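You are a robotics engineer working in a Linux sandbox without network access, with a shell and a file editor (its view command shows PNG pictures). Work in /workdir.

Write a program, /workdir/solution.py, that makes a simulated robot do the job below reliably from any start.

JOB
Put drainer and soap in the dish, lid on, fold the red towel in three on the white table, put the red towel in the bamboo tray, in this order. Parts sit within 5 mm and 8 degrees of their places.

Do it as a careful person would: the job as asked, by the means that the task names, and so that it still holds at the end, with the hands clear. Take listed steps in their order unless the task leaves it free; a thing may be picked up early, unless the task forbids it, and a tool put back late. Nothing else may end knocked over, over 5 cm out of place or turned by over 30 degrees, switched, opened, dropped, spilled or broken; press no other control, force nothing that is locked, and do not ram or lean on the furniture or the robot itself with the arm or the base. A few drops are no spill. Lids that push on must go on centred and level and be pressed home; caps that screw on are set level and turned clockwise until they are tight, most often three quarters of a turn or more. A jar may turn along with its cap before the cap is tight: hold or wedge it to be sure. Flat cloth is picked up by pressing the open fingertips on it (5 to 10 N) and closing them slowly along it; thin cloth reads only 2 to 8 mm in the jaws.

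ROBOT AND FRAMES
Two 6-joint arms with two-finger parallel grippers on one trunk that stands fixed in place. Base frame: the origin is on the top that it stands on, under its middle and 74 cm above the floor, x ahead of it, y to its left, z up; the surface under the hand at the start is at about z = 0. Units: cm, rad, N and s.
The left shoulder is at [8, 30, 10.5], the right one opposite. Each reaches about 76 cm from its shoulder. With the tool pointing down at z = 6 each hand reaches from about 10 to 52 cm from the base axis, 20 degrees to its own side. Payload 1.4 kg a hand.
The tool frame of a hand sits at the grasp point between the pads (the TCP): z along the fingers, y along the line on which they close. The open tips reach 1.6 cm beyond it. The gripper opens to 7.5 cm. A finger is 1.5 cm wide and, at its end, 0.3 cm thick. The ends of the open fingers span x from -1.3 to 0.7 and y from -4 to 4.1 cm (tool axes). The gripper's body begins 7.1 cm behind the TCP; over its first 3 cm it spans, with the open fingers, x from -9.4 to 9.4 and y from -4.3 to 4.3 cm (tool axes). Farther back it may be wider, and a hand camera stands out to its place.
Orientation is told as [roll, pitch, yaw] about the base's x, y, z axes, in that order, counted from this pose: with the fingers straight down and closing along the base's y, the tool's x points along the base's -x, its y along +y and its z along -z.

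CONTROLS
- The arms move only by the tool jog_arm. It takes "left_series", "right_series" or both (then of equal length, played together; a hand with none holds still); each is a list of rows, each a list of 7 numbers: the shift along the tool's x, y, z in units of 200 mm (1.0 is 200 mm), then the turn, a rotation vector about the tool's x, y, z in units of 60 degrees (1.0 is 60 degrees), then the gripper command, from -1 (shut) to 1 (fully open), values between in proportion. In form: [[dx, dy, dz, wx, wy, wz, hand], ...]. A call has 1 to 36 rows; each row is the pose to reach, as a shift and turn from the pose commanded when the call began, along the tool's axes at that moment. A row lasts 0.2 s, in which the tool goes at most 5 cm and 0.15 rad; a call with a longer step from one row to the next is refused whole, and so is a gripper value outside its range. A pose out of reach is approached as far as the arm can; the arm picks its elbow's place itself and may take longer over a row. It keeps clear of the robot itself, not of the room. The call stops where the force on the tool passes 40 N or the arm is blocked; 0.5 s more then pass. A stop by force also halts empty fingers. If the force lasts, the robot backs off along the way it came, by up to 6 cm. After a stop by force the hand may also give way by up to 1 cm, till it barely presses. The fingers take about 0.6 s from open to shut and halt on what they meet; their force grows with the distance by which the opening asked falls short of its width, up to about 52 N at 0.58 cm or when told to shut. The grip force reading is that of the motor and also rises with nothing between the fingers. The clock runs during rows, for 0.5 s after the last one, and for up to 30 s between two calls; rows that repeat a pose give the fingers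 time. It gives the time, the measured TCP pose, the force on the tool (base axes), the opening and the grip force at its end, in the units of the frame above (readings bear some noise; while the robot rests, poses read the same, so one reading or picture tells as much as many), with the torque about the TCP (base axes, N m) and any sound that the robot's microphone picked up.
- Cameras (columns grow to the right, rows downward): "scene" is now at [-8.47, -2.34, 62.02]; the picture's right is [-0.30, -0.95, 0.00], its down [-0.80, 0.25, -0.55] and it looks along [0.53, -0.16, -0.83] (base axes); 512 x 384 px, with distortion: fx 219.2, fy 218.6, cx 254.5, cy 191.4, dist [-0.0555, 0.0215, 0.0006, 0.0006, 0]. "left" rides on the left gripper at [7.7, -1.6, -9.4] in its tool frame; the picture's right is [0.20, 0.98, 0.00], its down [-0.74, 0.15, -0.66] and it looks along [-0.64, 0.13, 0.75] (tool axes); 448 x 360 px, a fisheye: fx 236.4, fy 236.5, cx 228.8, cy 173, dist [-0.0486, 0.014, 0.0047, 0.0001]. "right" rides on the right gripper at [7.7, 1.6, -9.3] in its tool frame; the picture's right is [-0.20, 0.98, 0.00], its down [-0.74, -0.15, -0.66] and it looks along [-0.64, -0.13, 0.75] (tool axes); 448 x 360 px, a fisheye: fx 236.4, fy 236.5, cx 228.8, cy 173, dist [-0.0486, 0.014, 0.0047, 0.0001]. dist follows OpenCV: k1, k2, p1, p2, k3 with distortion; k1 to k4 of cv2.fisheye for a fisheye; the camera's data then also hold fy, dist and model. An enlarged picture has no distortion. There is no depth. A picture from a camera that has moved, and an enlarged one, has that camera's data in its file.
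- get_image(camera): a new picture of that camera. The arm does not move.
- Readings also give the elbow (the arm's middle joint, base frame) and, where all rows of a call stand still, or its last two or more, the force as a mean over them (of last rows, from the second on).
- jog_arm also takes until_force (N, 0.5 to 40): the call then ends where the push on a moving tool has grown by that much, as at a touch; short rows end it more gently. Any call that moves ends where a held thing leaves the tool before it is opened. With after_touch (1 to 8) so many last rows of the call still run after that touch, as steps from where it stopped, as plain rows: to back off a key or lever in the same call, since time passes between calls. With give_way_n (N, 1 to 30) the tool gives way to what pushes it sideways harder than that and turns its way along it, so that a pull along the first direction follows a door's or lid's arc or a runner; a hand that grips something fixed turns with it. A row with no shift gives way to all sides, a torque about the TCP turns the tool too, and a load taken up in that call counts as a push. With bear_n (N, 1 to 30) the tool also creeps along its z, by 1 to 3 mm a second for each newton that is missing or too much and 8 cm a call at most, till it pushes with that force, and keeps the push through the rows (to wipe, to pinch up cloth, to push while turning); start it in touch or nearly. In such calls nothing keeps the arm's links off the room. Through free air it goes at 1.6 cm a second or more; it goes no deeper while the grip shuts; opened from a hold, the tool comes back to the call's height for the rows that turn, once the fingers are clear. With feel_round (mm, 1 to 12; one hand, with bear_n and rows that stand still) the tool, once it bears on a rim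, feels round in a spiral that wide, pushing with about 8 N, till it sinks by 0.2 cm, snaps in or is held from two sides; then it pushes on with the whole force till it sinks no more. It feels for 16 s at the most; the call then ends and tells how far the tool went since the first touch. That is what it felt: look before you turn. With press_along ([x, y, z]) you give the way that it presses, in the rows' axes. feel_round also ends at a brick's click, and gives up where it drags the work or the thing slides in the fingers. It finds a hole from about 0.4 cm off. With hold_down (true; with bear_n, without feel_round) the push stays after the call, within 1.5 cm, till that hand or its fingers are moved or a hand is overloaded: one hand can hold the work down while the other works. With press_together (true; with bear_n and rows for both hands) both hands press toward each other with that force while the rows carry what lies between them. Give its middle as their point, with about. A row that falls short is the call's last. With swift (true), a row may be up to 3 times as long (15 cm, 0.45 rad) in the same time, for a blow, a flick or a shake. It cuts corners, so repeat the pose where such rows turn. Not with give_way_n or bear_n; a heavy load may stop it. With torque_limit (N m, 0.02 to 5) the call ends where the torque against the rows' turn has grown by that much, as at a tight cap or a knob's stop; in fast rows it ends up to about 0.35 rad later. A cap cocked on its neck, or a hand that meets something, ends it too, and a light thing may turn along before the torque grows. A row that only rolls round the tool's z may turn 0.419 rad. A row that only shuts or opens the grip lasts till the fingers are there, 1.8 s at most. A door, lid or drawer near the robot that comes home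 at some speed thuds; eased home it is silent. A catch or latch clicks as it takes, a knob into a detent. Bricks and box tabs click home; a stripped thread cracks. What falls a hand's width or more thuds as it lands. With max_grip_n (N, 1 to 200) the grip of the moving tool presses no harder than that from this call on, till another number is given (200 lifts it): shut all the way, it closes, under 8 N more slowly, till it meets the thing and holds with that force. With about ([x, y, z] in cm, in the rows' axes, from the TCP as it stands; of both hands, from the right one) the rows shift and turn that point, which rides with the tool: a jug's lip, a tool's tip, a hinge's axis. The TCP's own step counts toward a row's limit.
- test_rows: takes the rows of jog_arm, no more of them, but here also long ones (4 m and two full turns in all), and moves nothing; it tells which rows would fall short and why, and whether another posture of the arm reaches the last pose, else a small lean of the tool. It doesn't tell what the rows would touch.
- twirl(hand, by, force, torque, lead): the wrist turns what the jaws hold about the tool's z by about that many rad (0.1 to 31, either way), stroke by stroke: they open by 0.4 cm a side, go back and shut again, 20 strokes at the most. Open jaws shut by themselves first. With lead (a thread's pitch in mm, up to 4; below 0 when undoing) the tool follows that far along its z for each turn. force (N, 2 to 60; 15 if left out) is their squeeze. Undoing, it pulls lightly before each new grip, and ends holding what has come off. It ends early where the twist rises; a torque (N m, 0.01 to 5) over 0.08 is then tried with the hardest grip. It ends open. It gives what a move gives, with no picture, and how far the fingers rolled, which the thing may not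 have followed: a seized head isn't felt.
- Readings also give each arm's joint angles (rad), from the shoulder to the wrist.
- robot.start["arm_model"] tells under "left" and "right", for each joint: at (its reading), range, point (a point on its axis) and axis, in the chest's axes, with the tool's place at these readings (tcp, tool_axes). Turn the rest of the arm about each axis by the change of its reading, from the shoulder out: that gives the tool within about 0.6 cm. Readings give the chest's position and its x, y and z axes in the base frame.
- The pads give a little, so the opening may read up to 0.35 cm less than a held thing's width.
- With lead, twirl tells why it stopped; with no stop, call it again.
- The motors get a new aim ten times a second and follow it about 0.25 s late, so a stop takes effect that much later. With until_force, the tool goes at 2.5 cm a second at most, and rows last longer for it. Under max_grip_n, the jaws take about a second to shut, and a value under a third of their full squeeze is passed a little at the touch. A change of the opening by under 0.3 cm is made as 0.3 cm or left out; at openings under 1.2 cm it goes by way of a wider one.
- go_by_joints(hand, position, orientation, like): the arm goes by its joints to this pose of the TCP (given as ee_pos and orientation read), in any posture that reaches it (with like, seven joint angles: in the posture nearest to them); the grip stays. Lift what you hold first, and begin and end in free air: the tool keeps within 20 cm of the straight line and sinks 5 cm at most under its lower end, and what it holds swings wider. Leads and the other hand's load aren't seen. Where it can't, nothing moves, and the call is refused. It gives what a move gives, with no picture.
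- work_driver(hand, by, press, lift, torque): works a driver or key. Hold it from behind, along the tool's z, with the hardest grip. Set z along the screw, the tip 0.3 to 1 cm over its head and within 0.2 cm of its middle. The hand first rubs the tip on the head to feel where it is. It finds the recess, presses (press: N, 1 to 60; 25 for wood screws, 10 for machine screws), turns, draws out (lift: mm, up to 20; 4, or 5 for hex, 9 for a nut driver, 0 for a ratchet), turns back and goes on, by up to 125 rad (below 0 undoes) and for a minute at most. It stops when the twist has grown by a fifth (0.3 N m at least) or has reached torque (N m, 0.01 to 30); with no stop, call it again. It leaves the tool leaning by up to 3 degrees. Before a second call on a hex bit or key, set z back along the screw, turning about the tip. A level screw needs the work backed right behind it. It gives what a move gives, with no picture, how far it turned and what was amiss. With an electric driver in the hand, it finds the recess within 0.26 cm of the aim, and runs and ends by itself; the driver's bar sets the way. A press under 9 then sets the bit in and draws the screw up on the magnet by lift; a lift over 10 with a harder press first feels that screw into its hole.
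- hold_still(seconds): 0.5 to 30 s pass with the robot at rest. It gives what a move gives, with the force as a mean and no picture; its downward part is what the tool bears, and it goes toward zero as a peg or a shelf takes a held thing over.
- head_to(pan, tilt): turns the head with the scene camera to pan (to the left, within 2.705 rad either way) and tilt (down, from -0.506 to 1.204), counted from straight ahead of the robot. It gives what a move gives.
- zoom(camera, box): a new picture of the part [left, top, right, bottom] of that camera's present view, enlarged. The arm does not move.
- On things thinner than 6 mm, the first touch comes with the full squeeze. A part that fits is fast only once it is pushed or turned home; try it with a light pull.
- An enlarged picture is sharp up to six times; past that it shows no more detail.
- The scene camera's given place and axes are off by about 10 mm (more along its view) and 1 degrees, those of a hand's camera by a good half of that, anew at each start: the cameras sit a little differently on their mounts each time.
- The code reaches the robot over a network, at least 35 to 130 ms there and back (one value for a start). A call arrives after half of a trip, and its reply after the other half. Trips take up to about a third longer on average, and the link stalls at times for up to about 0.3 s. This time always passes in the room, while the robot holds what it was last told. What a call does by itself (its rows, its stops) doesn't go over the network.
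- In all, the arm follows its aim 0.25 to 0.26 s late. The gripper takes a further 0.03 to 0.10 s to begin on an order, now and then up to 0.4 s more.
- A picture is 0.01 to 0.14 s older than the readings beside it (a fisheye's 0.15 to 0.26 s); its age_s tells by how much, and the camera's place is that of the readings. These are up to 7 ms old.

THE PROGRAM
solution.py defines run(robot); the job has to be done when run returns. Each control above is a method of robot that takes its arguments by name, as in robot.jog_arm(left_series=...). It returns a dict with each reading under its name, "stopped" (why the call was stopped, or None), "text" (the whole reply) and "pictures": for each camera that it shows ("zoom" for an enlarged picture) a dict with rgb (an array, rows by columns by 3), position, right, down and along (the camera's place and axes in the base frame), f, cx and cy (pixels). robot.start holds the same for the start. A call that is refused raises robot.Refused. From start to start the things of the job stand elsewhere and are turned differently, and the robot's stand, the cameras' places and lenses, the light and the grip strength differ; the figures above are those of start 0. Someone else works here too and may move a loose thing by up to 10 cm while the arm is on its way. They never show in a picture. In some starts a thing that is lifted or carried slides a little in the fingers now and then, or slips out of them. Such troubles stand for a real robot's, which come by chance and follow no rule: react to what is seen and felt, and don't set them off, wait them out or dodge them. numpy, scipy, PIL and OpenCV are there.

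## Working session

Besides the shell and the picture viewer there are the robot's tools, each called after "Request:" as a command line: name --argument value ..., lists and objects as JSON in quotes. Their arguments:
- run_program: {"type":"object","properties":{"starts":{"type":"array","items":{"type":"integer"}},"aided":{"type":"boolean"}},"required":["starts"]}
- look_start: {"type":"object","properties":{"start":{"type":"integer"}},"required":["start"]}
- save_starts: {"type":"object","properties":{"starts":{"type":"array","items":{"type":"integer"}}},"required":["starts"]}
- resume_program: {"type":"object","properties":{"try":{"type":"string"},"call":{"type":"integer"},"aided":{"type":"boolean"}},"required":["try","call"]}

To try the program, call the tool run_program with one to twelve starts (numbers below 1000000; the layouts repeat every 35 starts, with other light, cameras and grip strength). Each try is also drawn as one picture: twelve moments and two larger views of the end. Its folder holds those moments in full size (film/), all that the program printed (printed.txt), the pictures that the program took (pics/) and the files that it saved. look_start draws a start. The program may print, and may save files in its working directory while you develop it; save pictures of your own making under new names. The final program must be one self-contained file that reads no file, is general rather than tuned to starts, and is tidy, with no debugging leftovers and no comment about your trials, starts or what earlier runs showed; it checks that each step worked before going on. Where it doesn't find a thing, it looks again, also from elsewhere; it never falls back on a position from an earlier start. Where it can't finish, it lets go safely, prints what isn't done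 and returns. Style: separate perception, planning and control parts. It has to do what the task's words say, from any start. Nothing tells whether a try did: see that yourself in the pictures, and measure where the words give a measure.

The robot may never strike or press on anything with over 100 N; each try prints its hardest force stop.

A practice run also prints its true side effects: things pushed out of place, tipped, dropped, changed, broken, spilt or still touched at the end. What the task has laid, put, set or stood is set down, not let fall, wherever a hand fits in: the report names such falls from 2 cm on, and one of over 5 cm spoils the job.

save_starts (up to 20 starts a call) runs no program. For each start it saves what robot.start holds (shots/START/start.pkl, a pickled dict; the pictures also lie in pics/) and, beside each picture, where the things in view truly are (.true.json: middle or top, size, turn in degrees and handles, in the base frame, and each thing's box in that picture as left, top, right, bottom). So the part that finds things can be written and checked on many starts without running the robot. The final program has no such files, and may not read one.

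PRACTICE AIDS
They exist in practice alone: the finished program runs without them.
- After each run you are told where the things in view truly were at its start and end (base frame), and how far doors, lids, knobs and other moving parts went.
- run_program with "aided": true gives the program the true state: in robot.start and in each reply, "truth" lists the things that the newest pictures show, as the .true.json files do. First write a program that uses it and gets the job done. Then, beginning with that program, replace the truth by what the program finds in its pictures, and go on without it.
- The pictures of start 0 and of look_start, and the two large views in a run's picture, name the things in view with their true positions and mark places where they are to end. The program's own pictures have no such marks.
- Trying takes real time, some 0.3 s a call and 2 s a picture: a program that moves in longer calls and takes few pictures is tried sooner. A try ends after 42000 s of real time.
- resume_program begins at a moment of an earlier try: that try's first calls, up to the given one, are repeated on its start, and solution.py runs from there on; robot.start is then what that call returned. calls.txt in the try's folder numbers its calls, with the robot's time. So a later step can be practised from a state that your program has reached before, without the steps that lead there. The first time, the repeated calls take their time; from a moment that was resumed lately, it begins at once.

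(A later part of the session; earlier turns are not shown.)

View /workdir/dev/t.png

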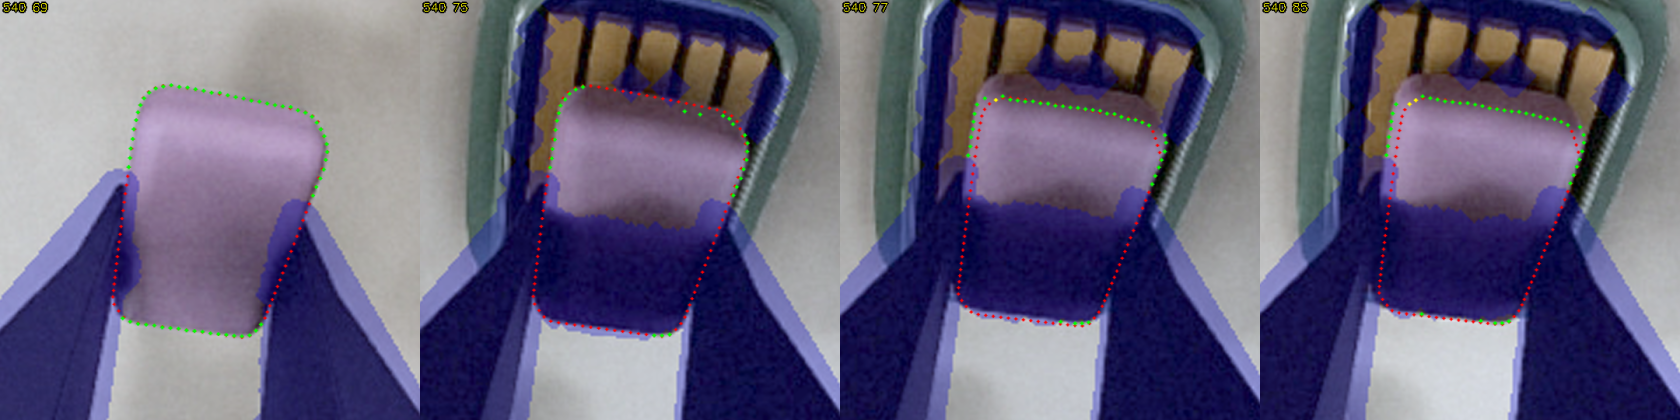

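```bash
cd /workdir/dev && wc -l src/*.py && cat src/40_percep.py src/42_things.py
```

```text
    24 src/10_head.py
   275 src/20_geom.py
   151 src/30_control.py
   289 src/40_percep.py
   190 src/42_things.py
   150 src/44_scene.py
   165 src/45_towel.py
    97 src/50_plan.py
   214 src/52_plan_parts.py
   360 src/54_plan_towel.py
   161 src/56_plan_tray.py
   311 src/60_job.py
   262 src/62_job_towel.py
    63 src/70_run.py
  2712 total


# ======================================================================================================================
# Perception: cameras and colours
# ======================================================================================================================

@dataclass
class View:
    """A picture with its camera.

    The columns of `axes` are the picture's right, its down and the line of sight; `hidden` marks the robot itself.
    """
    rgb: np.ndarray
    position: np.ndarray
    axes: np.ndarray
    matrix: np.ndarray
    distortion: np.ndarray
    fisheye: bool
    hidden: np.ndarray = False

    @classmethod
    def of(cls, picture):
        matrix = np.array([[picture["f"], 0, picture["cx"]], [0, picture.get("fy", picture["f"]), picture["cy"]],
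                           [0, 0, 1.0]])
        axes = Rotation.from_matrix(np.array([picture["right"], picture["down"], picture["along"]]).T).as_matrix()
        return cls(np.asarray(picture["rgb"]), np.array(picture["position"], float), axes, matrix,
                   np.array(picture.get("dist", np.zeros(5)), float), picture.get("model") == "fisheye")

    def moved(self, correction):
        """The same picture from a camera that is shifted and turned by six numbers in its own axes."""
        return replace(self, position=self.position + self.axes @ correction[:3],
                       axes=self.axes @ rotation_matrix(correction[3:]))

    def project(self, points):
        local = (np.asarray(points, float) - self.position) @ self.axes
        across = np.maximum(np.hypot(local[..., 0], local[..., 1]), 1e-9)
        if self.fisheye:
            angle = np.arctan2(across, local[..., 2])
            flat = local[..., :2] * (angle * np.polyval([*self.distortion[::-1], 1], angle ** 2) / across)[..., None]
        else:
            k1, k2, p1, p2, k3 = self.distortion
            x, y = np.moveaxis(local[..., :2] / np.maximum(local[..., 2:], 1e-3), -1, 0)
            r2 = x * x + y * y
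            gain = np.polyval([k3, k2, k1, 1], np.minimum(r2, 3.0))
            flat = np.stack([x * gain + 2 * p1 * x * y + p2 * (r2 + 2 * x * x),
                             y * gain + 2 * p2 * x * y + p1 * (r2 + 2 * y * y)], -1)
        return flat * self.matrix[[0, 1], [0, 1]] + self.matrix[:2, 2]

    def rays(self, pixels):
        pixels = np.asarray(pixels, float)
        flat = (pixels - self.matrix[:2, 2]) / self.matrix[[0, 1], [0, 1]]
        if self.fisheye:
            angle = radius = np.maximum(np.linalg.norm(flat, axis=-1, keepdims=True), 1e-9)
            for _ in range(6):
                angle = radius / np.polyval([*self.distortion[::-1], 1], angle ** 2)
            local = np.concatenate([flat / radius * np.sin(angle), np.cos(angle)], -1)
        else:
            if self.distortion.any():
                flat = cv2.undistortPoints(pixels.reshape(-1, 1, 2), self.matrix, self.distortion).reshape(flat.shape)
            local = unit(at_height(flat, 1.0))
        return local @ self.axes.T

    def on_plane(self, pixels, height):
        """Where the pixels' rays meet the level plane at this height."""
        rays = self.rays(pixels)
        return self.position + rays * ((height - self.position[2]) / np.minimum(rays[..., 2], -1e-3))[..., None]

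    def sees(self, points, border=2):
        pixels = self.project(points)
        ahead = (np.asarray(points, float) - self.position) @ self.axes[:, 2] > 0.5
        return ahead & np.all((pixels >= border) & (pixels < np.array(self.rgb.shape[1::-1]) - 1 - border), -1)


def sample(image, pixels):
    """Interpolated values of an image at an array of pixel places."""
    pixels = np.asarray(pixels, np.float32)
    grid = pixels.reshape(-1, pixels.shape[-2], 2) if pixels.ndim > 1 else pixels.reshape(1, 1, 2)
    values = cv2.remap(image, grid, None, cv2.INTER_LINEAR, borderMode=cv2.BORDER_REPLICATE)
    return values.reshape(pixels.shape[:-1] + image.shape[2:])


def scale_at(view, point):
    """Pixels to a centimetre."""
    return np.linalg.norm(view.project(point + 0.1 * view.axes[:, 0]) - view.project(point)) * 10


def hull_mask(view, groups, margin=0.0):
    """The pixels inside the convex hull of any of these groups of pixels, or within a margin of it."""
    mask = np.zeros(view.rgb.shape[:2], np.uint8)
    for pixels in groups:
        hull = cv2.convexHull(np.clip(np.round(pixels), -4000, 4000).astype(np.int32).reshape(-1, 2))
        cv2.fillPoly(mask, [hull], 1)
        cv2.polylines(mask, [hull], True, 1, 1 + int(2 * margin))
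    return mask.astype(bool)


# Each material's hue, how far that may stray (degrees), and its least saturation in the shade and in glare.
COLOURS = {"red": (6, 14, 0.38, 0.32), "wood": (35, 13, 0.29, 0.16), "teal": (160, 48, 0.12, 0.12),
           "purple": (276, 42, 0.12, 0.12), "leaf": (150, 40, 0.25, 0.25)}
FINGERTIP = np.array([0.48, 0.17, 1.6])
FINGER = np.array([[0.55, 0, 1.6], [0.55, 0.35, 1.6], [-0.6, 0, 1.6], [0.6, 0, -1], [-1.3, 0, -1], [0.5, 2.4, -5],
                   [0.5, 2.6, -7], [0.3, 0, -7], [-4, 0, -7], [-4, 2.6, -7], [-0.3, 1.3, -2]])
PLATE_HOLES = np.array([[4, 21, 0.1], [8, 21, 0.1], [4, 25, 0.1], [8, 25, 0.1], [4, 35, 0.1], [4, 39, 0.1]])


def white_point(rgb):
    """The colour of the bright, nearly grey surfaces in a picture, with a mean of one."""
    pixels = rgb[::3, ::3].reshape(-1, 3).astype(np.float32)
    high, low = pixels.max(1), pixels.min(1)
    pixels = pixels[(high < 250) & (low > 0.55 * high) & (low > 40)]
    if len(pixels) < 200:
        return None
    pixels = pixels[pixels.sum(1) >= np.percentile(pixels.sum(1), 60)]
    return np.median(pixels / pixels.mean(1, keepdims=True), 0)


def balanced(rgb, white):
    """The picture as floats without its colour cast; burnt-out pixels stay white."""
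    rgb = rgb.astype(np.float32)
    burnt = np.clip((rgb.max(-1, keepdims=True) - 240) / 15, 0, 1) * (rgb.min(-1, keepdims=True) > 190)
    return (rgb / white * (1 - burnt) + rgb.max(-1, keepdims=True) * burnt).astype(np.float32) / 255


def colour_strength(rgb, material):
    """How much each pixel looks like the material, from 0 to 1."""
    hue, spread, *saturations = COLOURS[material]
    hsv = cv2.cvtColor(cv2.GaussianBlur(rgb, (0, 0), 0.8), cv2.COLOR_RGB2HSV)
    saturation = np.interp(hsv[..., 2], (0.55, 0.85), saturations).astype(np.float32)
    by_hue = 0.5 + (spread - np.abs(wrap(hsv[..., 0] - hue, 360))) / (0.6 * spread)
    by_saturation = 0.5 + (hsv[..., 1] - saturation) / np.minimum(1.2 * saturation, 0.2)
    by_chroma = hsv[..., 1] * hsv[..., 2] / 0.045 - 0.5
    return np.clip(np.minimum(np.minimum(by_hue, by_saturation), by_chroma), 0, 1)


def colour_mask(rgb, material):
    return colour_strength(rgb, material) > 0.5


def fingertips(pose, opening):
    """The two corners of the fingers that stand out farthest in the hand's own picture."""
    return pose[0] + (FINGERTIP + [0, opening / 2, 0]) * [[1, -1, 1], [1, 1, 1]] @ pose[1].T


def find_fingertip(brightness, guess):
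    """The apex of the dark finger that reaches up to about this pixel, or None where the contrast is poor."""
    zoom, (left, top) = 4, np.round(guess).astype(int) - (28, 24)
    window = cv2.resize(brightness[top:top + 64, left:left + 56], None, fx=zoom, fy=zoom, interpolation=cv2.INTER_CUBIC)
    dark, bright = np.percentile(window, 6), np.percentile(window[:40 * zoom], 30)
    if bright < 1.7 * dark + 0.06:
        return None
    labels, _ = ndimage.label(window < (1.2 * dark + 0.8 * bright) / 2)
    at_foot = np.bincount(labels[-1], minlength=2)[1:]
    rows, columns = np.nonzero(labels == at_foot.argmax() + 1)
    if not at_foot.any() or rows.min() == 0:
        return None
    apex = rows < rows.min() + 2 * zoom
    return (np.array([columns[apex].mean(), rows.min()]) + 0.5) / zoom - 0.5 + (left, top)


def fit_camera(view, points, pixels, spread, noise):
    """Moves the camera, in units of `spread`, until it shows the points at these pixels."""
    def misses(x):
        return np.append((view.moved(x * spread).project(points) - pixels).ravel() / noise, x)

    return least_squares(misses, np.zeros(6))


def mount_correction(view, tips, brightness):
    """The shift of a hand's camera that puts the fingertips where its picture shows them, or None."""
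    found = [find_fingertip(brightness, pixel) for pixel in view.project(tips)]
    if any(pixel is None for pixel in found):
        return None
    spread = np.array([0.3, 0.3, 0.75, 0.008, 0.008, 0.008])
    fit = fit_camera(view, tips, found, spread, 0.5)
    return fit.x * spread if fit.cost < 14 else None


def find_holes(view, holes):
    """Pairs of a base plate's hole and the pixel at which a close-up shows it."""
    brightness = cv2.GaussianBlur(view.rgb.max(-1), (0, 0), 1.0)
    size = np.linalg.norm(view.project(holes[0] + [0, 0.55, 0]) - view.project(holes[0]))
    plate = cv2.morphologyEx(brightness, cv2.MORPH_OPEN, np.ones((int(2 * size), int(2 * size))))
    table = np.percentile(brightness, 80)
    labels, _ = ndimage.label((brightness - plate > 0.35 * (table - plate)) & (plate < 0.62 * table))
    spots = []
    for index, box in enumerate(ndimage.find_objects(labels), 1):
        rows, columns = np.nonzero(labels[box] == index)
        extent = np.array([np.ptp(columns), np.ptp(rows)]) + 1
        if extent.min() > 0.7 * size and extent.max() < 1.5 * size and len(rows) > 0.65 * extent.prod():
            spots.append((columns.mean() + box[1].start, rows.mean() + box[0].start))
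    if not spots:
        return []
    offsets = np.array(spots)[None] - view.project(holes)[:, None]
    misses = np.linalg.norm(offsets[None] - offsets.reshape(-1, 1, 1, 2), axis=-1)
    votes = (misses.min(2) < 1.2 * size).sum(1) - np.linalg.norm(offsets.reshape(-1, 2), axis=1) / (7 * size)
    misses = misses[votes.argmax()]
    return [(hole, spots[row.argmin()]) for hole, row in zip(holes, misses) if row.min() < 1.2 * size]


def scene_correction(whole, close_ups):
    """The shift of the scene camera that puts the holes of the base plates where the close-ups show them, or None."""
    holes, pixels = [], []
    for hand, view in close_ups.items():
        found = find_holes(view, PLATE_HOLES * [1, SIDE[hand], 1])
        if len(found) < 3:
            return None
        holes += [hole for hole, _ in found]
        pixels += [whole.project(view.on_plane(pixel, 0.0)) for _, pixel in found]
    spread = np.array([0.6, 0.6, 0.9, 0.011, 0.011, 0.011])
    holes, pixels = np.array(holes), np.array(pixels)
    while len(holes) >= 6:
        fit = fit_camera(whole, holes, pixels, spread, 0.08)
        misses = np.linalg.norm(fit.fun[:-6].reshape(-1, 2), axis=1)
        if misses.max() < 4:
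            return fit.x * spread
        holes, pixels = np.delete(holes, misses.argmax(), 0), np.delete(pixels, misses.argmax(), 0)
    return None


def robot_mask(view, camera, arms):
    """The part of a picture that the robot hides."""
    if camera in HANDS:
        finger = FINGER + [0, arms.width(camera) / 2, 0]
        fingers = [view.project(placed(finger * [1, side, 1], arms.pose(camera))) for side in (-1, 1)]
        unlit = ndimage.binary_opening(view.rgb.max(-1) < 0.1, iterations=4)
        return hull_mask(view, fingers, 3) | ndimage.binary_dilation(unlit, iterations=4)
    groups = []
    for hand in HANDS:
        for centre, radius in list(zip(*arm_spheres(hand, arms.joints(hand), arms.width(hand))))[5:]:
            ray = unit(centre - view.position)
            if ray @ view.axes[:, 2] > 0.5:
                across = unit(np.cross(ray, view.axes[:, 1]))
                ring = direction(np.arange(0, 6.2, 0.52)) @ np.stack([across, np.cross(ray, across)])
                groups.append(view.project(centre + radius * ring))
    return hull_mask(view, groups)


class Eyes:
    """Takes pictures, and gives them free of colour cast and with the cameras' places corrected."""

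    def __init__(self, arms):
        self.arms = arms
        self.white = {camera: np.ones(3) for camera in ("scene", *HANDS)}
        self.correction = {camera: np.zeros(6) for camera in self.white}
        self.mounts = {hand: [] for hand in HANDS}
        for camera, picture in arms.reading.get("pictures", {}).items():
            self.develop(camera, picture)

    def develop(self, camera, picture):
        view = View.of(picture)
        white = white_point(view.rgb)
        if white is not None:
            self.white[camera] = white
        view.rgb = balanced(view.rgb, self.white[camera])
        if camera in HANDS and self.arms.opening[camera] == OPEN and len(self.mounts[camera]) < 5:
            tips = fingertips(self.arms.pose(camera), self.arms.width(camera))
            mount = mount_correction(view, tips, view.rgb.max(-1))
            if mount is not None:
                self.mounts[camera].append(mount)
                self.correction[camera] = np.median(self.mounts[camera], 0)
        return self.corrected(camera, view)

    def corrected(self, camera, view):
        view = view.moved(self.correction[camera])
        return replace(view, hidden=robot_mask(view, camera, self.arms))

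    def look(self, camera):
        return self.develop(camera, self.arms.call("get_image", camera=camera)["pictures"][camera])

    def enlarge(self, camera, whole, points):
        """A close-up that holds these points; `whole` is a picture of that camera from where it is now."""
        pixels = whole.project(np.reshape(points, (-1, 3)))
        frame = np.array(whole.rgb.shape[1::-1], float)
        size = frame * np.clip((np.ptp(pixels, axis=0) / frame).max(), 1 / 6, 0.98)
        corner = np.clip((pixels.min(0) + pixels.max(0) - size) / 2, 0, frame - size - 0.01)
        reply = self.arms.call("zoom", camera=camera, box=[float(value) for value in (*corner, *(corner + size))])
        view = View.of(reply["pictures"]["zoom"])
        view.rgb = balanced(view.rgb, self.white[camera])
        return self.corrected(camera, view)

    def calibrate_scene(self):
        """Corrects the scene camera's place by the base plates, which have to be in view."""
        self.correction["scene"] = np.zeros(6)
        whole = self.look("scene")
        plates = {hand: self.enlarge("scene", whole, arm_base(hand) + [[-6, -13, 0], [6, 13, 0]]) for hand in HANDS}
        correction = scene_correction(whole, plates)
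        if correction is not None:
            self.correction["scene"] = correction
        return correction is not None


# ======================================================================================================================
# Perception: rigid things
# ======================================================================================================================

def rounded_ring(half_length, half_width, radius, height):
    angles = np.radians(np.arange(0, 91, 15)[None] + np.arange(0, 360, 90)[:, None])
    corners = np.array([[1, 1], [-1, 1], [-1, -1], [1, -1]]) * (half_length - radius, half_width - radius)
    return at_height((corners[:, None] + radius * direction(angles)).reshape(-1, 2), height)


def bulged_ring(half_length, half_width, power, height):
    rays = direction(np.radians(np.arange(0, 360, 7.5)))
    return at_height(rays / np.linalg.norm(rays, power, axis=1, keepdims=True) * (half_length, half_width), height)


class Shape:
    """A thing as the convex hull of some rings. Its origin is the middle of its foot, and x runs along its length.

    Below `mirrors` its sides show the table rather than their own colour.
    """

    def __init__(self, name, material, height, rings, mirrors=-1.0):
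        self.name, self.material, self.height, self.mirrors = name, material, height, mirrors
        self.points = np.concatenate(rings)
        self.half = self.points[:, :2].max(0)


DISH = Shape("dish", "teal", 1.3, [bulged_ring(6.17, 4.56, 4.9, 0.1), bulged_ring(6.2, 4.59, 4.9, 0.3),
                                   rounded_ring(5.05, 3.45, 1.65, 1.2)])
DRAINER = Shape("drainer", "wood", 1.3, [rounded_ring(4.2, 2.6, 0.1, height) for height in (0.55, 1.3)])
SOAP = Shape("soap", "purple", 1.9, [rounded_ring(3.1 - inset, 2.0 - inset, 0.6 - inset, height)
                                     for inset, height in ((0.3, 0.08), (0, 0.55), (0, 1.35), (0.3, 1.82))])
LID = Shape("lid", "teal", 6.3, [rounded_ring(5.67 - inset, 4.07 - inset, 2.1 - inset, height)
                                 for inset, height in ((0, 0), (0, 3.6), (0.13, 4.0), (0.6, 4.2))], mirrors=3.0)
TRAY = Shape("tray", "wood", 2.8, [rounded_ring(18.5 - inset, 12.5 - inset, 1.6 - inset, height)
                                   for inset, height in ((0.2, 0), (0, 0.4), (0, 2.6), (0.2, 2.8))])
THINGS = (TRAY, DISH, LID, SOAP, DRAINER)
TABLE_HALF = np.array([69.0, 35.0])
SEAT = {DRAINER: 0.6, SOAP: 1.9, LID: 0.5}


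def outline(view, shape, pose, count=96):
    """Evenly spaced points of the thing's outline as this camera sees it, in the thing's own frame."""
    rays = placed(shape.points, pose) - view.position
    along = unit(rays.mean(0))
    right = unit(np.cross(view.axes[:, 1], along))
    flat = rays @ np.stack([right, np.cross(along, right)], 1) / (rays @ along)[:, None]
    hull = cv2.convexHull(flat.astype(np.float32), returnPoints=False)[:, 0]
    hull = np.append(hull, hull[0])
    length = np.append(0, np.cumsum(np.linalg.norm(np.diff(flat[hull], axis=0), axis=1)))
    marks = np.linspace(0, length[-1], count, endpoint=False)
    return np.stack([np.interp(marks, length, column) for column in shape.points[hull].T], 1)


def silhouette(view, shape, pose, margin=0.0):
    pixels = view.project(placed(outline(view, shape, pose, 48), pose))
    return hull_mask(view, [pixels], margin * scale_at(view, pose[0]))


def material_map(view, shape):
    """Where the picture shows the thing's material, with its slots filled in."""
    strength = colour_strength(view.rgb, shape.material)
    if shape is DRAINER:
        slot = int(0.45 * view.matrix[0, 0] / (view.position[2] / max(-view.axes[2, 2], 0.6))) | 1
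        disc = cv2.getStructuringElement(cv2.MORPH_ELLIPSE, (slot + 2, slot + 2))
        strength = cv2.morphologyEx(strength, cv2.MORPH_CLOSE, disc)
    return strength


def edges_near(rgb, strength, hidden, pixels, reach):
    """For each point of an outline: its outward normal, the edge's place, whether there is one, whether it is hidden.

    The edge is the steepest change of colour close to where the material ends.
    """
    outward = -normal(unit(np.roll(pixels, -1, 0) - np.roll(pixels, 1, 0)))
    along = np.linspace(-1.4, 1.4, 57) * reach
    places = pixels[:, None] + outward[:, None] * along[:, None]
    step = along[1] - along[0]
    blur = max(1.0 / step, 1.0)
    profile = sample(strength, places)
    fall = -ndimage.gaussian_filter1d(profile, blur, axis=1, order=1) * blur * 2.5
    beyond = np.maximum.accumulate(ndimage.uniform_filter1d(profile, 5, axis=1)[:, ::-1], 1)[:, ::-1]
    beyond = beyond[:, np.minimum(np.arange(57) + int(3 * blur) + 2, 56)]
    best = (fall * (1.05 - beyond) * (np.abs(along) <= reach)).argmax(1)
    change = np.linalg.norm(ndimage.gaussian_filter1d(sample(rgb, places), blur, axis=1, order=1), axis=-1)
    weight = ((change + 1e-4) * np.exp(-((along - along[best, None]) / max(2.5, step)) ** 2)) ** 6
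    edges = pixels + outward * (weight @ along / weight.sum(1))[:, None]
    inside = np.all((edges > 3) & (edges < np.array(strength.shape[::-1]) - 4), 1)
    found, within = fall[np.arange(len(pixels)), best] > 0.2, sample(rgb, pixels - 3 * outward)
    washed_out = ~found & ((within.min(-1) > 0.93) | (within.max(-1) < 0.17))
    return outward, edges, found, (sample(hidden, edges) > 0.1) | (sample(hidden, pixels) > 0.1) | ~inside | washed_out


def shifted(pose, change):
    return pose[0] + change[:3], rotation_matrix(change[3:]) @ pose[1]


ON_TABLE = np.array([5, 5, 1e-3, 1e-4, 1e-4, 1])


def fit_outline(view, shape, pose, spread=ON_TABLE, hidden=False, reaches=(1.2, 0.6, 0.3, 0.25)):
    """The pose near this one in which the outline lies on the picture's edges.

    Also gives the share of the outline's visible part that agrees, and the share of it that is visible. Glare eats
    into glazed things, so on them an edge well inside the outline counts for little.
    """
    strength, hidden = material_map(view, shape), (view.hidden | hidden).astype(np.float32)
    change, glare = np.zeros(6), 2.0 if shape.material == "teal" else 50.0
    for reach in reaches:
        now = shifted(pose, change * spread)
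        points = outline(view, shape, now)
        scale = scale_at(view, now[0])
        outward, edges, found, unknown = edges_near(view.rgb, strength, hidden, view.project(placed(points, now)),
                                                    max(reach * scale, 2.5))
        unknown |= points[:, 2] < shape.mirrors
        found, noise = found & ~unknown, max(0.03, 0.006 * shape.half[0]) * scale + 0.5

        def misses(x):
            return ((view.project(placed(points, shifted(pose, x * spread))) - edges) * outward).sum(1)

        def costs(x):
            error = misses(x)[found] / (noise + 0.25 * (reach - reaches[-1]) * scale)
            error = np.where(error > 0, glare * np.tanh(error / glare), error)
            return np.append(np.sign(error) * np.sqrt(np.log1p(error ** 2)) * 0.6, x)

        change = least_squares(costs, change, method="lm", diff_step=1e-4, xtol=1e-4).x
    agrees = found & (np.abs(misses(change)) < 2 * noise)
    return shifted(pose, change * spread), agrees.sum() / max((~unknown).sum(), 1), (~unknown).mean()


def search_outline(view, shape, pose, reach, turns=(0.0,), hidden=False):
    """The pose, slid by up to `reach` and turned, whose outline best parts the material from what is round it."""
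    strength, known = material_map(view, shape), (~(view.hidden | hidden)).astype(np.float32)
    band = 0.09 * shape.half[0] + 0.1
    slides = at_height(square_grid((0, 0), reach, band * 0.8).reshape(-1, 2), 0.0)
    best = (-np.inf, pose)
    for turn in turns:
        turned = (pose[0], turn_about(2, turn) @ pose[1])
        points = outline(view, shape, turned, 40)
        pixels = view.project(placed(points, turned))
        outward = -normal(unit(np.roll(pixels, -1, 0) - np.roll(pixels, 1, 0))) * band * scale_at(view, pose[0])
        keep = points[:, 2] >= shape.mirrors
        pixels = view.project(placed(points[keep], turned) + slides[:, None])
        inner, outer = pixels - outward[keep], pixels + outward[keep]
        weight = sample(known, inner) * sample(known, outer)
        scores = ((sample(strength, inner) - sample(strength, outer)) * weight).sum(1) / (weight.sum(1) + 20)
        if scores.max() > best[0]:
            best = (scores.max(), (pose[0] + slides[scores.argmax()], turned[1]))
    return best[1], best[0]


def find_table(view):
    """The pose of the table top: the rectangle that is brighter than its surroundings all along its edge."""
    length, width = (2 * TABLE_HALF).astype(int)
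    white = np.log(view.rgb.min(-1) + 0.05)
    known = (view.rgb.max(-1) > 0.15) & ~colour_mask(view.rgb, "red") & ~colour_mask(view.rgb, "teal")
    best = (-np.inf, None)
    for yaw in np.radians(np.arange(0, 180, 1.0)):
        grid = placed(at_height(square_grid((0, 0), 120, 1.0), 0.0), standing((25, 10), yaw))
        pixels = view.project(grid)
        values, seen = sample(white, pixels), sample(known.astype(np.float32), pixels) * view.sees(grid)
        score = 0.0
        for axis, span, gap in ((0, length, width), (1, width, length)):
            rise = np.clip(np.roll(values, -1, axis) - np.roll(values, 1, axis), -0.25, 0.25)
            rise *= np.roll(seen, -1, axis) * np.roll(seen, 1, axis)
            rise = ndimage.uniform_filter1d(rise, span, 1 - axis, mode="constant") * span
            score += ndimage.shift(rise, np.eye(2)[axis] * gap / 2, order=0)
            score -= ndimage.shift(rise, -np.eye(2)[axis] * gap / 2, order=0)
        if score.max() > best[0]:
            best = (score.max(), standing(grid.reshape(-1, 3)[score.argmax()], yaw))
    return best[1]


def table_margin(table, points):
    """How far inside the table's edge the points are."""
    local = (np.asarray(points, float)[..., :2] - table[0][:2]) @ table[1][:2, :2]
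    return (TABLE_HALF - np.abs(local)).min(-1)


def patches(view, table, material, size, height, without=False):
    """The places on the table where most of a material lies within about `size`, the best first."""
    grid = at_height(square_grid((35, 10), 85, 0.5), height)
    strength = colour_strength(view.rgb, material) * ~(view.hidden | without)
    amount = sample(strength.astype(np.float32), view.project(grid)) * view.sees(grid)
    amount *= (table_margin(table, grid) > -1) & (grid[..., 0] > 2)
    amount = cv2.GaussianBlur(amount, (0, 0), size)
    peaks = (amount == ndimage.maximum_filter(amount, int(3 * size) | 1)) & (amount > 0.1)
    return grid[peaks][np.argsort(-amount[peaks])][:, :2]
```

```bash
cd /workdir/dev && cat src/44_scene.py src/52_plan_parts.py
```

```text
# ======================================================================================================================
# Perception: the scene
# ======================================================================================================================

ALL_TURNS = np.radians(np.arange(0, 180, 10))
IN_AIR = np.array([1.5, 1.5, 1.0, 0.05, 0.05, 0.1])
ASKEW = np.array([1.5, 1.5, 1.0, 0.13, 0.13, 0.15])
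FIRST_SIGHT = np.array([1.5, 1.5, 0.45, 0.03, 0.03, 0.1])
NEXT_SIGHT = np.array([1.0, 1.0, 0.15, 0.02, 0.02, 0.05])
REVISITED = np.array([0.6, 0.6, 0.12, 0.008, 0.008, 0.03])
IN_HAND = np.array([0.5, 0.5, 0.4, 0.04, 0.04, 0.05])


@dataclass
class Scene:
    """What is known of the table top: the things' poses, other tall things, and points of the towel with its height."""
    table: tuple
    poses: dict = field(default_factory=dict)
    clutter: list = field(default_factory=list)
    cloth: np.ndarray = field(default_factory=lambda: np.zeros((0, 3)))

    def rest_height(self, shape, xy):
        return SEAT[shape] if shape in SEAT and DISH in self.poses and self.within_rim(xy) else 0.0

    def seat(self, shape):
        """Where a part belongs."""
        return raised(self.poses[DISH], SEAT[shape])

    def seat_error(self, shape):
        """How a part is off its place: in x, in y and in its turn."""
        pose, seat = self.poses[shape], self.seat(shape)
        return np.append((pose[0] - seat[0])[:2], wrap(yaw_of(pose) - yaw_of(seat), np.pi))

    def within_rim(self, xy):
        return np.all(np.abs(placed(at_height(xy, 0.0), inverted(self.poses[DISH]))[:2]) < DISH.half - 1.2)

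    def in_dish(self, shape):
        return self.within_rim(self.poses[shape][0])

    def on_dish(self, shape):
        """Whether any of the part lies over the dish."""
        points = placed(0.9 * shape.points, compose(inverted(self.poses[DISH]), self.poses[shape]))
        return np.all(np.abs(points[:, :2]) < DISH.half - 0.5, 1).any()


def confusing(view, shape, poses):
    """The part of a picture in which other things cover this one's outline or blend with it."""
    mask = np.zeros(view.rgb.shape[:2], bool)
    for other, pose in poses.items():
        above = shape in poses and pose[0][2] + other.height > poses[shape][0][2] + shape.height + 0.2
        if other is not shape and (above or other.material == shape.material) and view.sees(pose[0], -200):
            mask |= silhouette(view, other, pose, 0.25)
    return mask


def around(pose, shape, margin):
    return placed(shape.points * (1 + margin / np.append(shape.half, shape.height)), pose)


def fit_on_table(view, shape, pose, scene, reach, turns):
    hidden = confusing(view, shape, {**scene.poses, shape: pose})
    pose, _ = search_outline(view, shape, pose, reach, turns, hidden)
    pose = standing(pose[0], yaw_of(pose), scene.rest_height(shape, pose[0]))
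    reaches = (2.0, 1.0, 0.6) if shape is TRAY else (0.9, 0.5, 0.3, 0.25)
    pose, agrees, visible = fit_outline(view, shape, pose, ON_TABLE, hidden, reaches)
    return standing(pose[0], yaw_of(pose), pose[0][2]), agrees * min(visible / 0.2, 1)


def find_thing(eyes, camera, whole, shape, scene):
    """Looks for a thing where it was last seen, then wherever its colour shows. Gives its pose, or None."""
    sure, best = 0.88 if shape.material == "teal" else 0.7, (None, 0.5)
    if shape in scene.poses:
        last = scene.poses[shape]
        last = standing(last[0], yaw_of(last), scene.rest_height(shape, last[0]))
        view = eyes.enlarge(camera, whole, around(last, shape, 2.5))
        best = max(best, fit_on_table(view, shape, last, scene, 1.0, (-0.12, 0.0, 0.12)), key=lambda fit: fit[1])
    others = {other: pose for other, pose in scene.poses.items() if other.material == shape.material}
    size = 16 if shape is TRAY else 5
    for xy in patches(whole, scene.table, shape.material, size, 1.0, confusing(whole, shape, others))[:4]:
        if best[1] > sure:
            break
        view = eyes.enlarge(camera, whole, at_height(square_grid(xy, shape.half[0] + 5, 2), 1.0))
        near_dish = shape in SEAT and DISH in scene.poses and distance(xy, scene.poses[DISH][0]) < 7
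        fits = [fit_on_table(view, shape, standing(xy, 0.0, height), scene, 0.25 * size + 2.5, ALL_TURNS)
                for height in ((0.0, SEAT[shape]) if near_dish else (0.0,))]
        best = max(best, *fits, key=lambda fit: fit[1])
    note('found', shape.name, best[1], best[0] and best[0][0])
    return best[0]


def find_clutter(view, scene):
    """Places of greenish things other than the dish and its lid."""
    known = [pose[0] for shape, pose in scene.poses.items() if shape.material == "teal"]
    return [xy for xy in patches(view, scene.table, "leaf", 5, 6.0) if all(distance(xy, place) > 11 for place in known)]


def cloth_points(view, table):
    """Points that cover the towel, with a guess at its height: low near its outline, higher within."""
    grid, strength = square_grid((35, 10), 75, 1.0), colour_strength(view.rgb, "red")
    levels = np.array([sample(strength, view.project(at_height(grid, z))) > 0.5 for z in np.arange(0.3, 6, 1.0)])
    red = ndimage.binary_opening(levels[0] & view.sees(at_height(grid, 0)) & (table_margin(table, grid) > -8))
    height = np.minimum(1.2 * ndimage.distance_transform_edt(red), np.cumprod(levels, 0).sum(0))
    return at_height(grid, height)[::2, ::2][red[::2, ::2]]


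def fit_by_hand(view, shape, poses, reach, spread=IN_AIR, sure=0.5):
    """The pose of a thing in a hand's picture, as the arm's readings place it.

    It is searched for within `reach` of where it is expected. With no reach, a thing that hardly shows is taken to be
    there.
    """
    hidden = confusing(view, shape, poses) | ndimage.binary_dilation(colour_mask(view.rgb, "red"), iterations=3)
    pose = search_outline(view, shape, poses[shape], reach, (-0.1, 0.0, 0.1), hidden)[0] if reach else poses[shape]
    pose, agrees, visible = fit_outline(view, shape, pose, spread, hidden, (0.9, 0.5, 0.3, 0.25))
    note('fit', shape.name, agrees, visible, pose[0] - poses[shape][0], np.degrees(rotation_vector(pose[1] @ poses[shape][1].T)))
    keep_fit(view, shape, pose, hidden)
    if visible < 0.16 and not reach:
        return poses[shape]
    if visible < 0.16 or agrees < (sure if reach else 0.3):
        raise Failed(f"the {shape.name} is not where it should be")
    return pose


def find_rim(view, tray, spot, reach=3.0):
    """The shift across the tray's rim by which a hand's picture shows it off; `spot` is on it, in the tray's frame."""
    outward = np.sign(spot[:2]) * np.eye(2)[np.argmin(TRAY.half - np.abs(spot[:2]))]
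    edge = placed(at_height(np.where(outward, outward * TRAY.half, spot[:2]), 0.0), tray)
    outward = tray[1] @ at_height(outward, 0.0)
    ahead, across = np.meshgrid(np.arange(-reach, reach, 0.1), np.arange(-3, 3.1, 0.25))
    points = at_height(at_site(np.append(edge[:2], heading(outward)), ahead, across), TRAY.height)
    red, green, blue = np.moveaxis(sample(view.rgb, view.project(points)), -1, 0)
    wood = ahead[0, ((blue < 0.68 * red - 0.04) & (green > 0.25 * red + 0.75 * blue)).mean(0) > 0.5]
    note('rim at', len(wood) and wood[-1])
    if len(wood) < 5 or wood[-1] > reach - 0.5:
        raise Failed("the tray is not where it should be")
    return wood[-1] * outward


def seating_error(view, shape, dish):
    """How a hand's picture shows a part to be off its place in x, in y and in its turn; None if it is not down."""
    seat = compose(dish, standing((0, 0), 0.0, SEAT[shape]))
    part = fit_by_hand(view, shape, {DISH: dish, shape: seat}, 0.0, IN_HAND)
    dish = fit_by_hand(view, DISH, {DISH: dish, shape: part}, 0.0, REVISITED)
    offset, rot = compose(inverted(dish), part)
    note('SITS', shape.name, offset, np.degrees(np.arccos(rot[2, 2])), 'true', truth_error(shape))
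    if (offset[2] - SEAT[shape]) / 0.5 + np.arccos(rot[2, 2]) / 0.09 > (1.2 if shape is LID else 3.0):
        return None
    return np.append((turn_about(2, yaw_of(dish)) @ offset)[:2], wrap(heading(rot[:, 0]), np.pi))


# ======================================================================================================================
# Planning: moving the parts
# ======================================================================================================================

@dataclass(frozen=True)
class Handling:
    """How a part is handled.

    It is held at `hold_height` with the tips `depth` farther on; its foot is carried at `carry_height`, or at
    `over_dish`, and lined up at `last_check`. It is left alone if it sits within `tolerance` of its place. `widths`
    tells its width for each turn of the hand, in degrees.
    """
    hold_height: float
    depth: float
    carry_height: float
    over_dish: float
    last_check: float
    tolerance: float
    widths: dict


HANDLING = {DRAINER: Handling(0.95, 0.35, 3.0, 3.2, 2.2, 0.42, {0: 5.2, 180: 5.2}),
            SOAP: Handling(1.2, 0.48, 3.2, 3.4, 2.7, 0.37, {0: 4.0, 180: 4.0, 90: 6.2, 270: 6.2}),
            LID: Handling(5.8, 1.0, 3.0, 5.4, 2.0, 0.42, dict.fromkeys(range(0, 360, 15), 2.0))}
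HOVER = 3.2
ABOVE_RIM = DISH.height + 0.3


@dataclass
class Transfer:
    """One hand's way of taking a part to a goal. `grip` is the tool's pose in the part's frame."""
    shape: Shape
    hand: str
    grip: tuple
    width: float
    goal: tuple
    into_dish: bool
    scene: Scene

    @property
    def opening(self):
        return min(self.width + 2.6, OPEN)


class Grips:
    """All the ways of holding a part, as tool poses in the part's frame."""

    def __init__(self, shape):
        handling = HANDLING[shape]
        yaws, tilts = every(handling.widths, np.arange(-0.825, 0.83, 0.075)).T
        self.widths = np.array([handling.widths[yaw] for yaw in yaws])
        self.rots = tool_axes(np.radians(yaws), tilts)
        self.tcps = tcp_for(handling.hold_height * UP + handling.depth * self.rots[..., 2], self.rots)
        self.cost = 2 * np.abs(tilts) + 1.5 * (self.widths > 6)

    def costs(self, hand, pose, lift, obstacles):
        """How awkward each grip is with the part at this pose and up to `lift` above; infinite if it can't be."""
        tcps, rots = placed(self.tcps, pose), pose[1] @ self.rots
        allowed = obstacles.clearance(hand, (tcps + lift * UP, rots), 0.0, room=0.04) > 0.5
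        for width in np.unique(self.widths):
            pick = allowed & (self.widths == width)
            allowed[pick] = obstacles.clearance(hand, (tcps[pick], rots[pick]), min(width + 2.6, OPEN)) > 0.1
        joints = inverse(hand, tcps, rots)
        cost = 3 * hinge(0.25 - joint_room(joints)) + 0.08 * joints[:, 5] ** 2
        for farther in (1.0, 2.2):
            cost += 0.4 * falls_short(hand, (tcps, rots), farther, lift)
        return np.where(allowed, cost, np.inf)


def footprint(shape, pose, margin=0.3):
    """Spheres along the lower edge of a thing, for one pose or an array of them."""
    ring = at_height(square_grid((0, 0), 1, 0.5).reshape(-1, 2) * (shape.half - 0.5), 0.5)
    return pose[0][..., None, :] + ring @ np.swapaxes(pose[1], -1, -2), np.full(len(ring), 0.5 + margin)


def carry_path(shape, hand, grip, start, goal, scene, most_lean=0.0):
    """Tool poses that take a held part, level and low, from one pose to another, or None."""
    obstacles = Obstacles(scene, without=(shape,))
    vias = np.vstack([(start[0] + goal[0])[:2] / 2, square_grid((30, 0), 60, 4.0).reshape(-1, 2)])
    lengths = distance(vias, start[0]) + distance(vias, goal[0])
    vias = vias[np.argsort(lengths)][np.sort(lengths) < lengths[0] + 30]
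    turn = wrap(yaw_of(goal) - yaw_of(start))
    for extra, via in itertools.product((0.0, 5.0), vias):
        height = HANDLING[shape].carry_height + extra
        counts = [int(distance(via, end[0]) / 2.5) + 2 for end in (start, goal)]
        places = resample([at_height(point, height) for point in (start[0], via, goal[0])], counts)
        places = np.vstack([at_height(start[0], height), places, goal[0]])
        for end in (start[0], goal[0]):
            places[:-1, 2] = np.maximum(places[:-1, 2], end[2] - 0.3 * np.maximum(distance(places[:-1], end) - 11, 0))
        if table_margin(scene.table, places).min() < 2:
            continue
        along = np.linspace(0, 1, len(places))
        for by, power, lean in itertools.product((turn, turn - 2 * np.pi * np.sign(turn)), (1.0, 2.5, 0.4),
                                                 np.arange(0, most_lean + 1e-6, 0.06)):
            rots = turn_about(2, yaw_of(start) + by * along ** power)
            poses = leaning(hand, (places + rots @ grip[0] + lean * shape.half[0] * UP, rots @ grip[1]), lean)
            joints = inverse(hand, *poses)
            if joint_room(joints).min() > 0.03 and np.abs(np.diff(joints, axis=0)).max() < 1.2:
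                feet = footprint(shape, (places, rots))
                gaps = obstacles.gap(*feet), body_gap(feet[0]) + 1.5, obstacles.arm_gap(hand, joints, 0) - 0.5
                if min(gap.min() for gap in gaps) > 0:
                    return list(zip(*poses))
    return None


def spare_places(shape, scene, near):
    """Free places on the table for a part, the nearest first."""
    places = square_grid((30, 0), 60, 4.0).reshape(-1, 2)
    radius = np.linalg.norm(shape.half) + 1.5
    gaps = Obstacles(scene, without=(shape,)).gap(at_height(places, 0.0)[:, None], np.array([radius]))
    places = places[(gaps > 0) & (table_margin(scene.table, places) > radius) & (body_gap(places) > radius)]
    return places[np.argsort(distance(places, scene.poses[shape][0]) + 0.6 * distance(places, near))]


def plan_transfer(shape, scene, into_dish):
    """The way to move a part, if need be with the hand brushing the towel; or None."""
    scenes = (replace(scene, cloth=scene.cloth * [1, 1, share] - (1 - share) * UP) for share in (1.0, 0.6, 0.2))
    return next(filter(None, (transfer_among(shape, flatter, into_dish) for flatter in scenes)), None)


def beside_dish(shape, scene):
    """What is in the way of a hand that holds this part within the dish's rim."""
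    return Obstacles(scene, without=[shape] + [other for other in (DISH, DRAINER, SOAP) if scene.in_dish(other)])


def transfer_among(shape, scene, into_dish):
    """The way to put a part in the dish or, if that is not wanted or can't be done in one go, on a spare place."""
    grips, start, seat = Grips(shape), scene.poses[shape], scene.seat(shape)
    at_seat, elsewhere = beside_dish(shape, scene), Obstacles(scene, without=(shape,))
    at_start = at_seat if scene.in_dish(shape) else elsewhere
    seats = [(seat[0], turn_about(2, turn) @ seat[1]) for turn in (0, np.pi)]
    picks = {hand: grips.costs(hand, start, HOVER, at_start) + grips.cost for hand in HANDS}
    lift = HANDLING[shape].over_dish - SEAT[shape]
    puts = {(hand, k): grips.costs(hand, seats[k], lift, at_seat) for hand in HANDS for k in (0, 1)}
    lifted = (at_height(start[0], HANDLING[shape].over_dish if distance(start[0], seat[0]) < 12 else 0.0), start[1])

    def best_of(options, into_dish):
        ranked = sorted(((cost[index], index, hand, goal) for hand, goal, cost in options
                         for index in np.argsort(cost)[:3] if np.isfinite(cost[index])), key=lambda option: option[0])
        for _, index, hand, goal in ranked[:5]:
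            grip = grips.tcps[index], grips.rots[index]
            height = HANDLING[shape].over_dish if into_dish else HANDLING[shape].carry_height
            if carry_path(shape, hand, grip, lifted, (at_height(goal[0], height), goal[1]), scene):
                return Transfer(shape, hand, grip, grips.widths[index], goal, into_dish, scene)
        return None

    turns = [abs(wrap(yaw_of(goal) - yaw_of(start))) for goal in seats]
    transfer = into_dish and best_of([(hand, seats[k], picks[hand] + cost + 0.15 * turns[k])
                                      for (hand, k), cost in puts.items()], True)
    if transfer:
        return transfer
    finishes = {hand: np.minimum(puts[hand, 0], puts[hand, 1]) + grips.cost for hand in HANDS}
    if not into_dish:
        finishes = {hand: np.minimum(cost, 10) for hand, cost in finishes.items()}
    if not (np.isfinite(list(picks.values())).any() and np.isfinite(list(finishes.values())).any()):
        return None
    for places in np.array_split(spare_places(shape, scene, seat[0])[:90:2], 3):
        options = []
        for xy, turn in itertools.product(places, np.radians(np.arange(-150, 181, 30))):
            goal = standing(xy, yaw_of(start) + turn)
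            costs = {hand: grips.costs(hand, goal, HOVER + 2, elsewhere) for hand in HANDS}
            after = min((costs[hand] + finishes[hand]).min() for hand in HANDS) + 0.03 * distance(xy, start[0])
            options += [(hand, goal, picks[hand] + costs[hand] + after) for hand in HANDS]
        transfer = best_of(options, False)
        if transfer:
            return transfer
    return None


def room_round(shape, scene, shifts=np.zeros(3)):
    """The gap, seen from above, between a part and the other things; also for each of an array of its shifts."""
    position, rot = scene.poses[shape]
    return Obstacles(scene, without=(shape,)).gap(*footprint(shape, (at_height(position, -20.0) + shifts, rot), 0.0))


def plan_nudge(shape, scene):
    """The hand, the orientation of its shut fingers, and the shift by which they draw a part into the clear."""
    top = raised(scene.poses[shape], shape.height)[0]
    lengths, angles = every((3, 5, 8), np.radians(range(0, 360, 20))).T
    shifts = at_height(lengths[:, None] * direction(angles), 0.0)
    rooms = np.array([room_round(shape, scene, share * shifts) for share in np.linspace(0, 1, 5)])
    cost = hinge(3.5 - rooms[-1]) + 3 * hinge(np.minimum(rooms[0], 0.5) - rooms.min(0)) + 0.1 * distance(shifts, (0, 0))
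    cost += hinge(6 - np.minimum(table_margin(scene.table, top + shifts), body_gap(top + shifts)))
    obstacles, options = Obstacles(scene, without=(DISH, DRAINER, SOAP)), []
    for hand, tilt, roll in itertools.product(HANDS, np.arange(0, 1.01, 0.1), (0.0, -0.8, 0.8)):
        rot = tool_axes(bearing(hand, top) + roll, tilt, bearing(hand, top))
        gaps = [obstacles.clearance(hand, (tcp_for(tips, rot), rot), 0.0, room=0.12)
                for tips in np.broadcast_arrays(top + HOVER * UP, top, top + shifts)]
        reach = distance(top + shifts, arm_base(hand))
        total = cost + tilt + 0.3 * abs(roll) + 0.3 * (hinge(reach - 42) + hinge(18 - reach))
        total = np.where(np.min(gaps, 0) > 0, total, np.inf)
        options.append((total.min(), hand, rot, shifts[total.argmin()]))
    best = min(options, key=lambda option: option[0])
    if not np.isfinite(best[0]):
        raise Failed(f"no hand can move the {shape.name}")
    return best[1:]


def lined_up(tool, part, dish, height):
    """The tool's pose that brings the held part square over the dish; all three poses are as one picture shows them."""
    local = compose(inverted(dish), part)
    level = turn_about(2, yaw_of(dish))
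    spin = -wrap(yaw_of(local), np.pi)
    lean = np.cross(local[1][:, 2], UP)
    lean *= max(1 - 0.06 / max(np.linalg.norm(lean), 1e-6), 0)
    turn = level @ turn_about(2, spin) @ rotation_matrix(lean) @ level.T
    return part[0] + level @ (height * UP - local[0]) + turn @ (tool[0] - part[0]), turn @ tool[1]


def lowest_tip(tool):
    """The height of the lowest corner of the fingertips."""
    return placed(FINGER[:3], tool)[:, 2].min()
```

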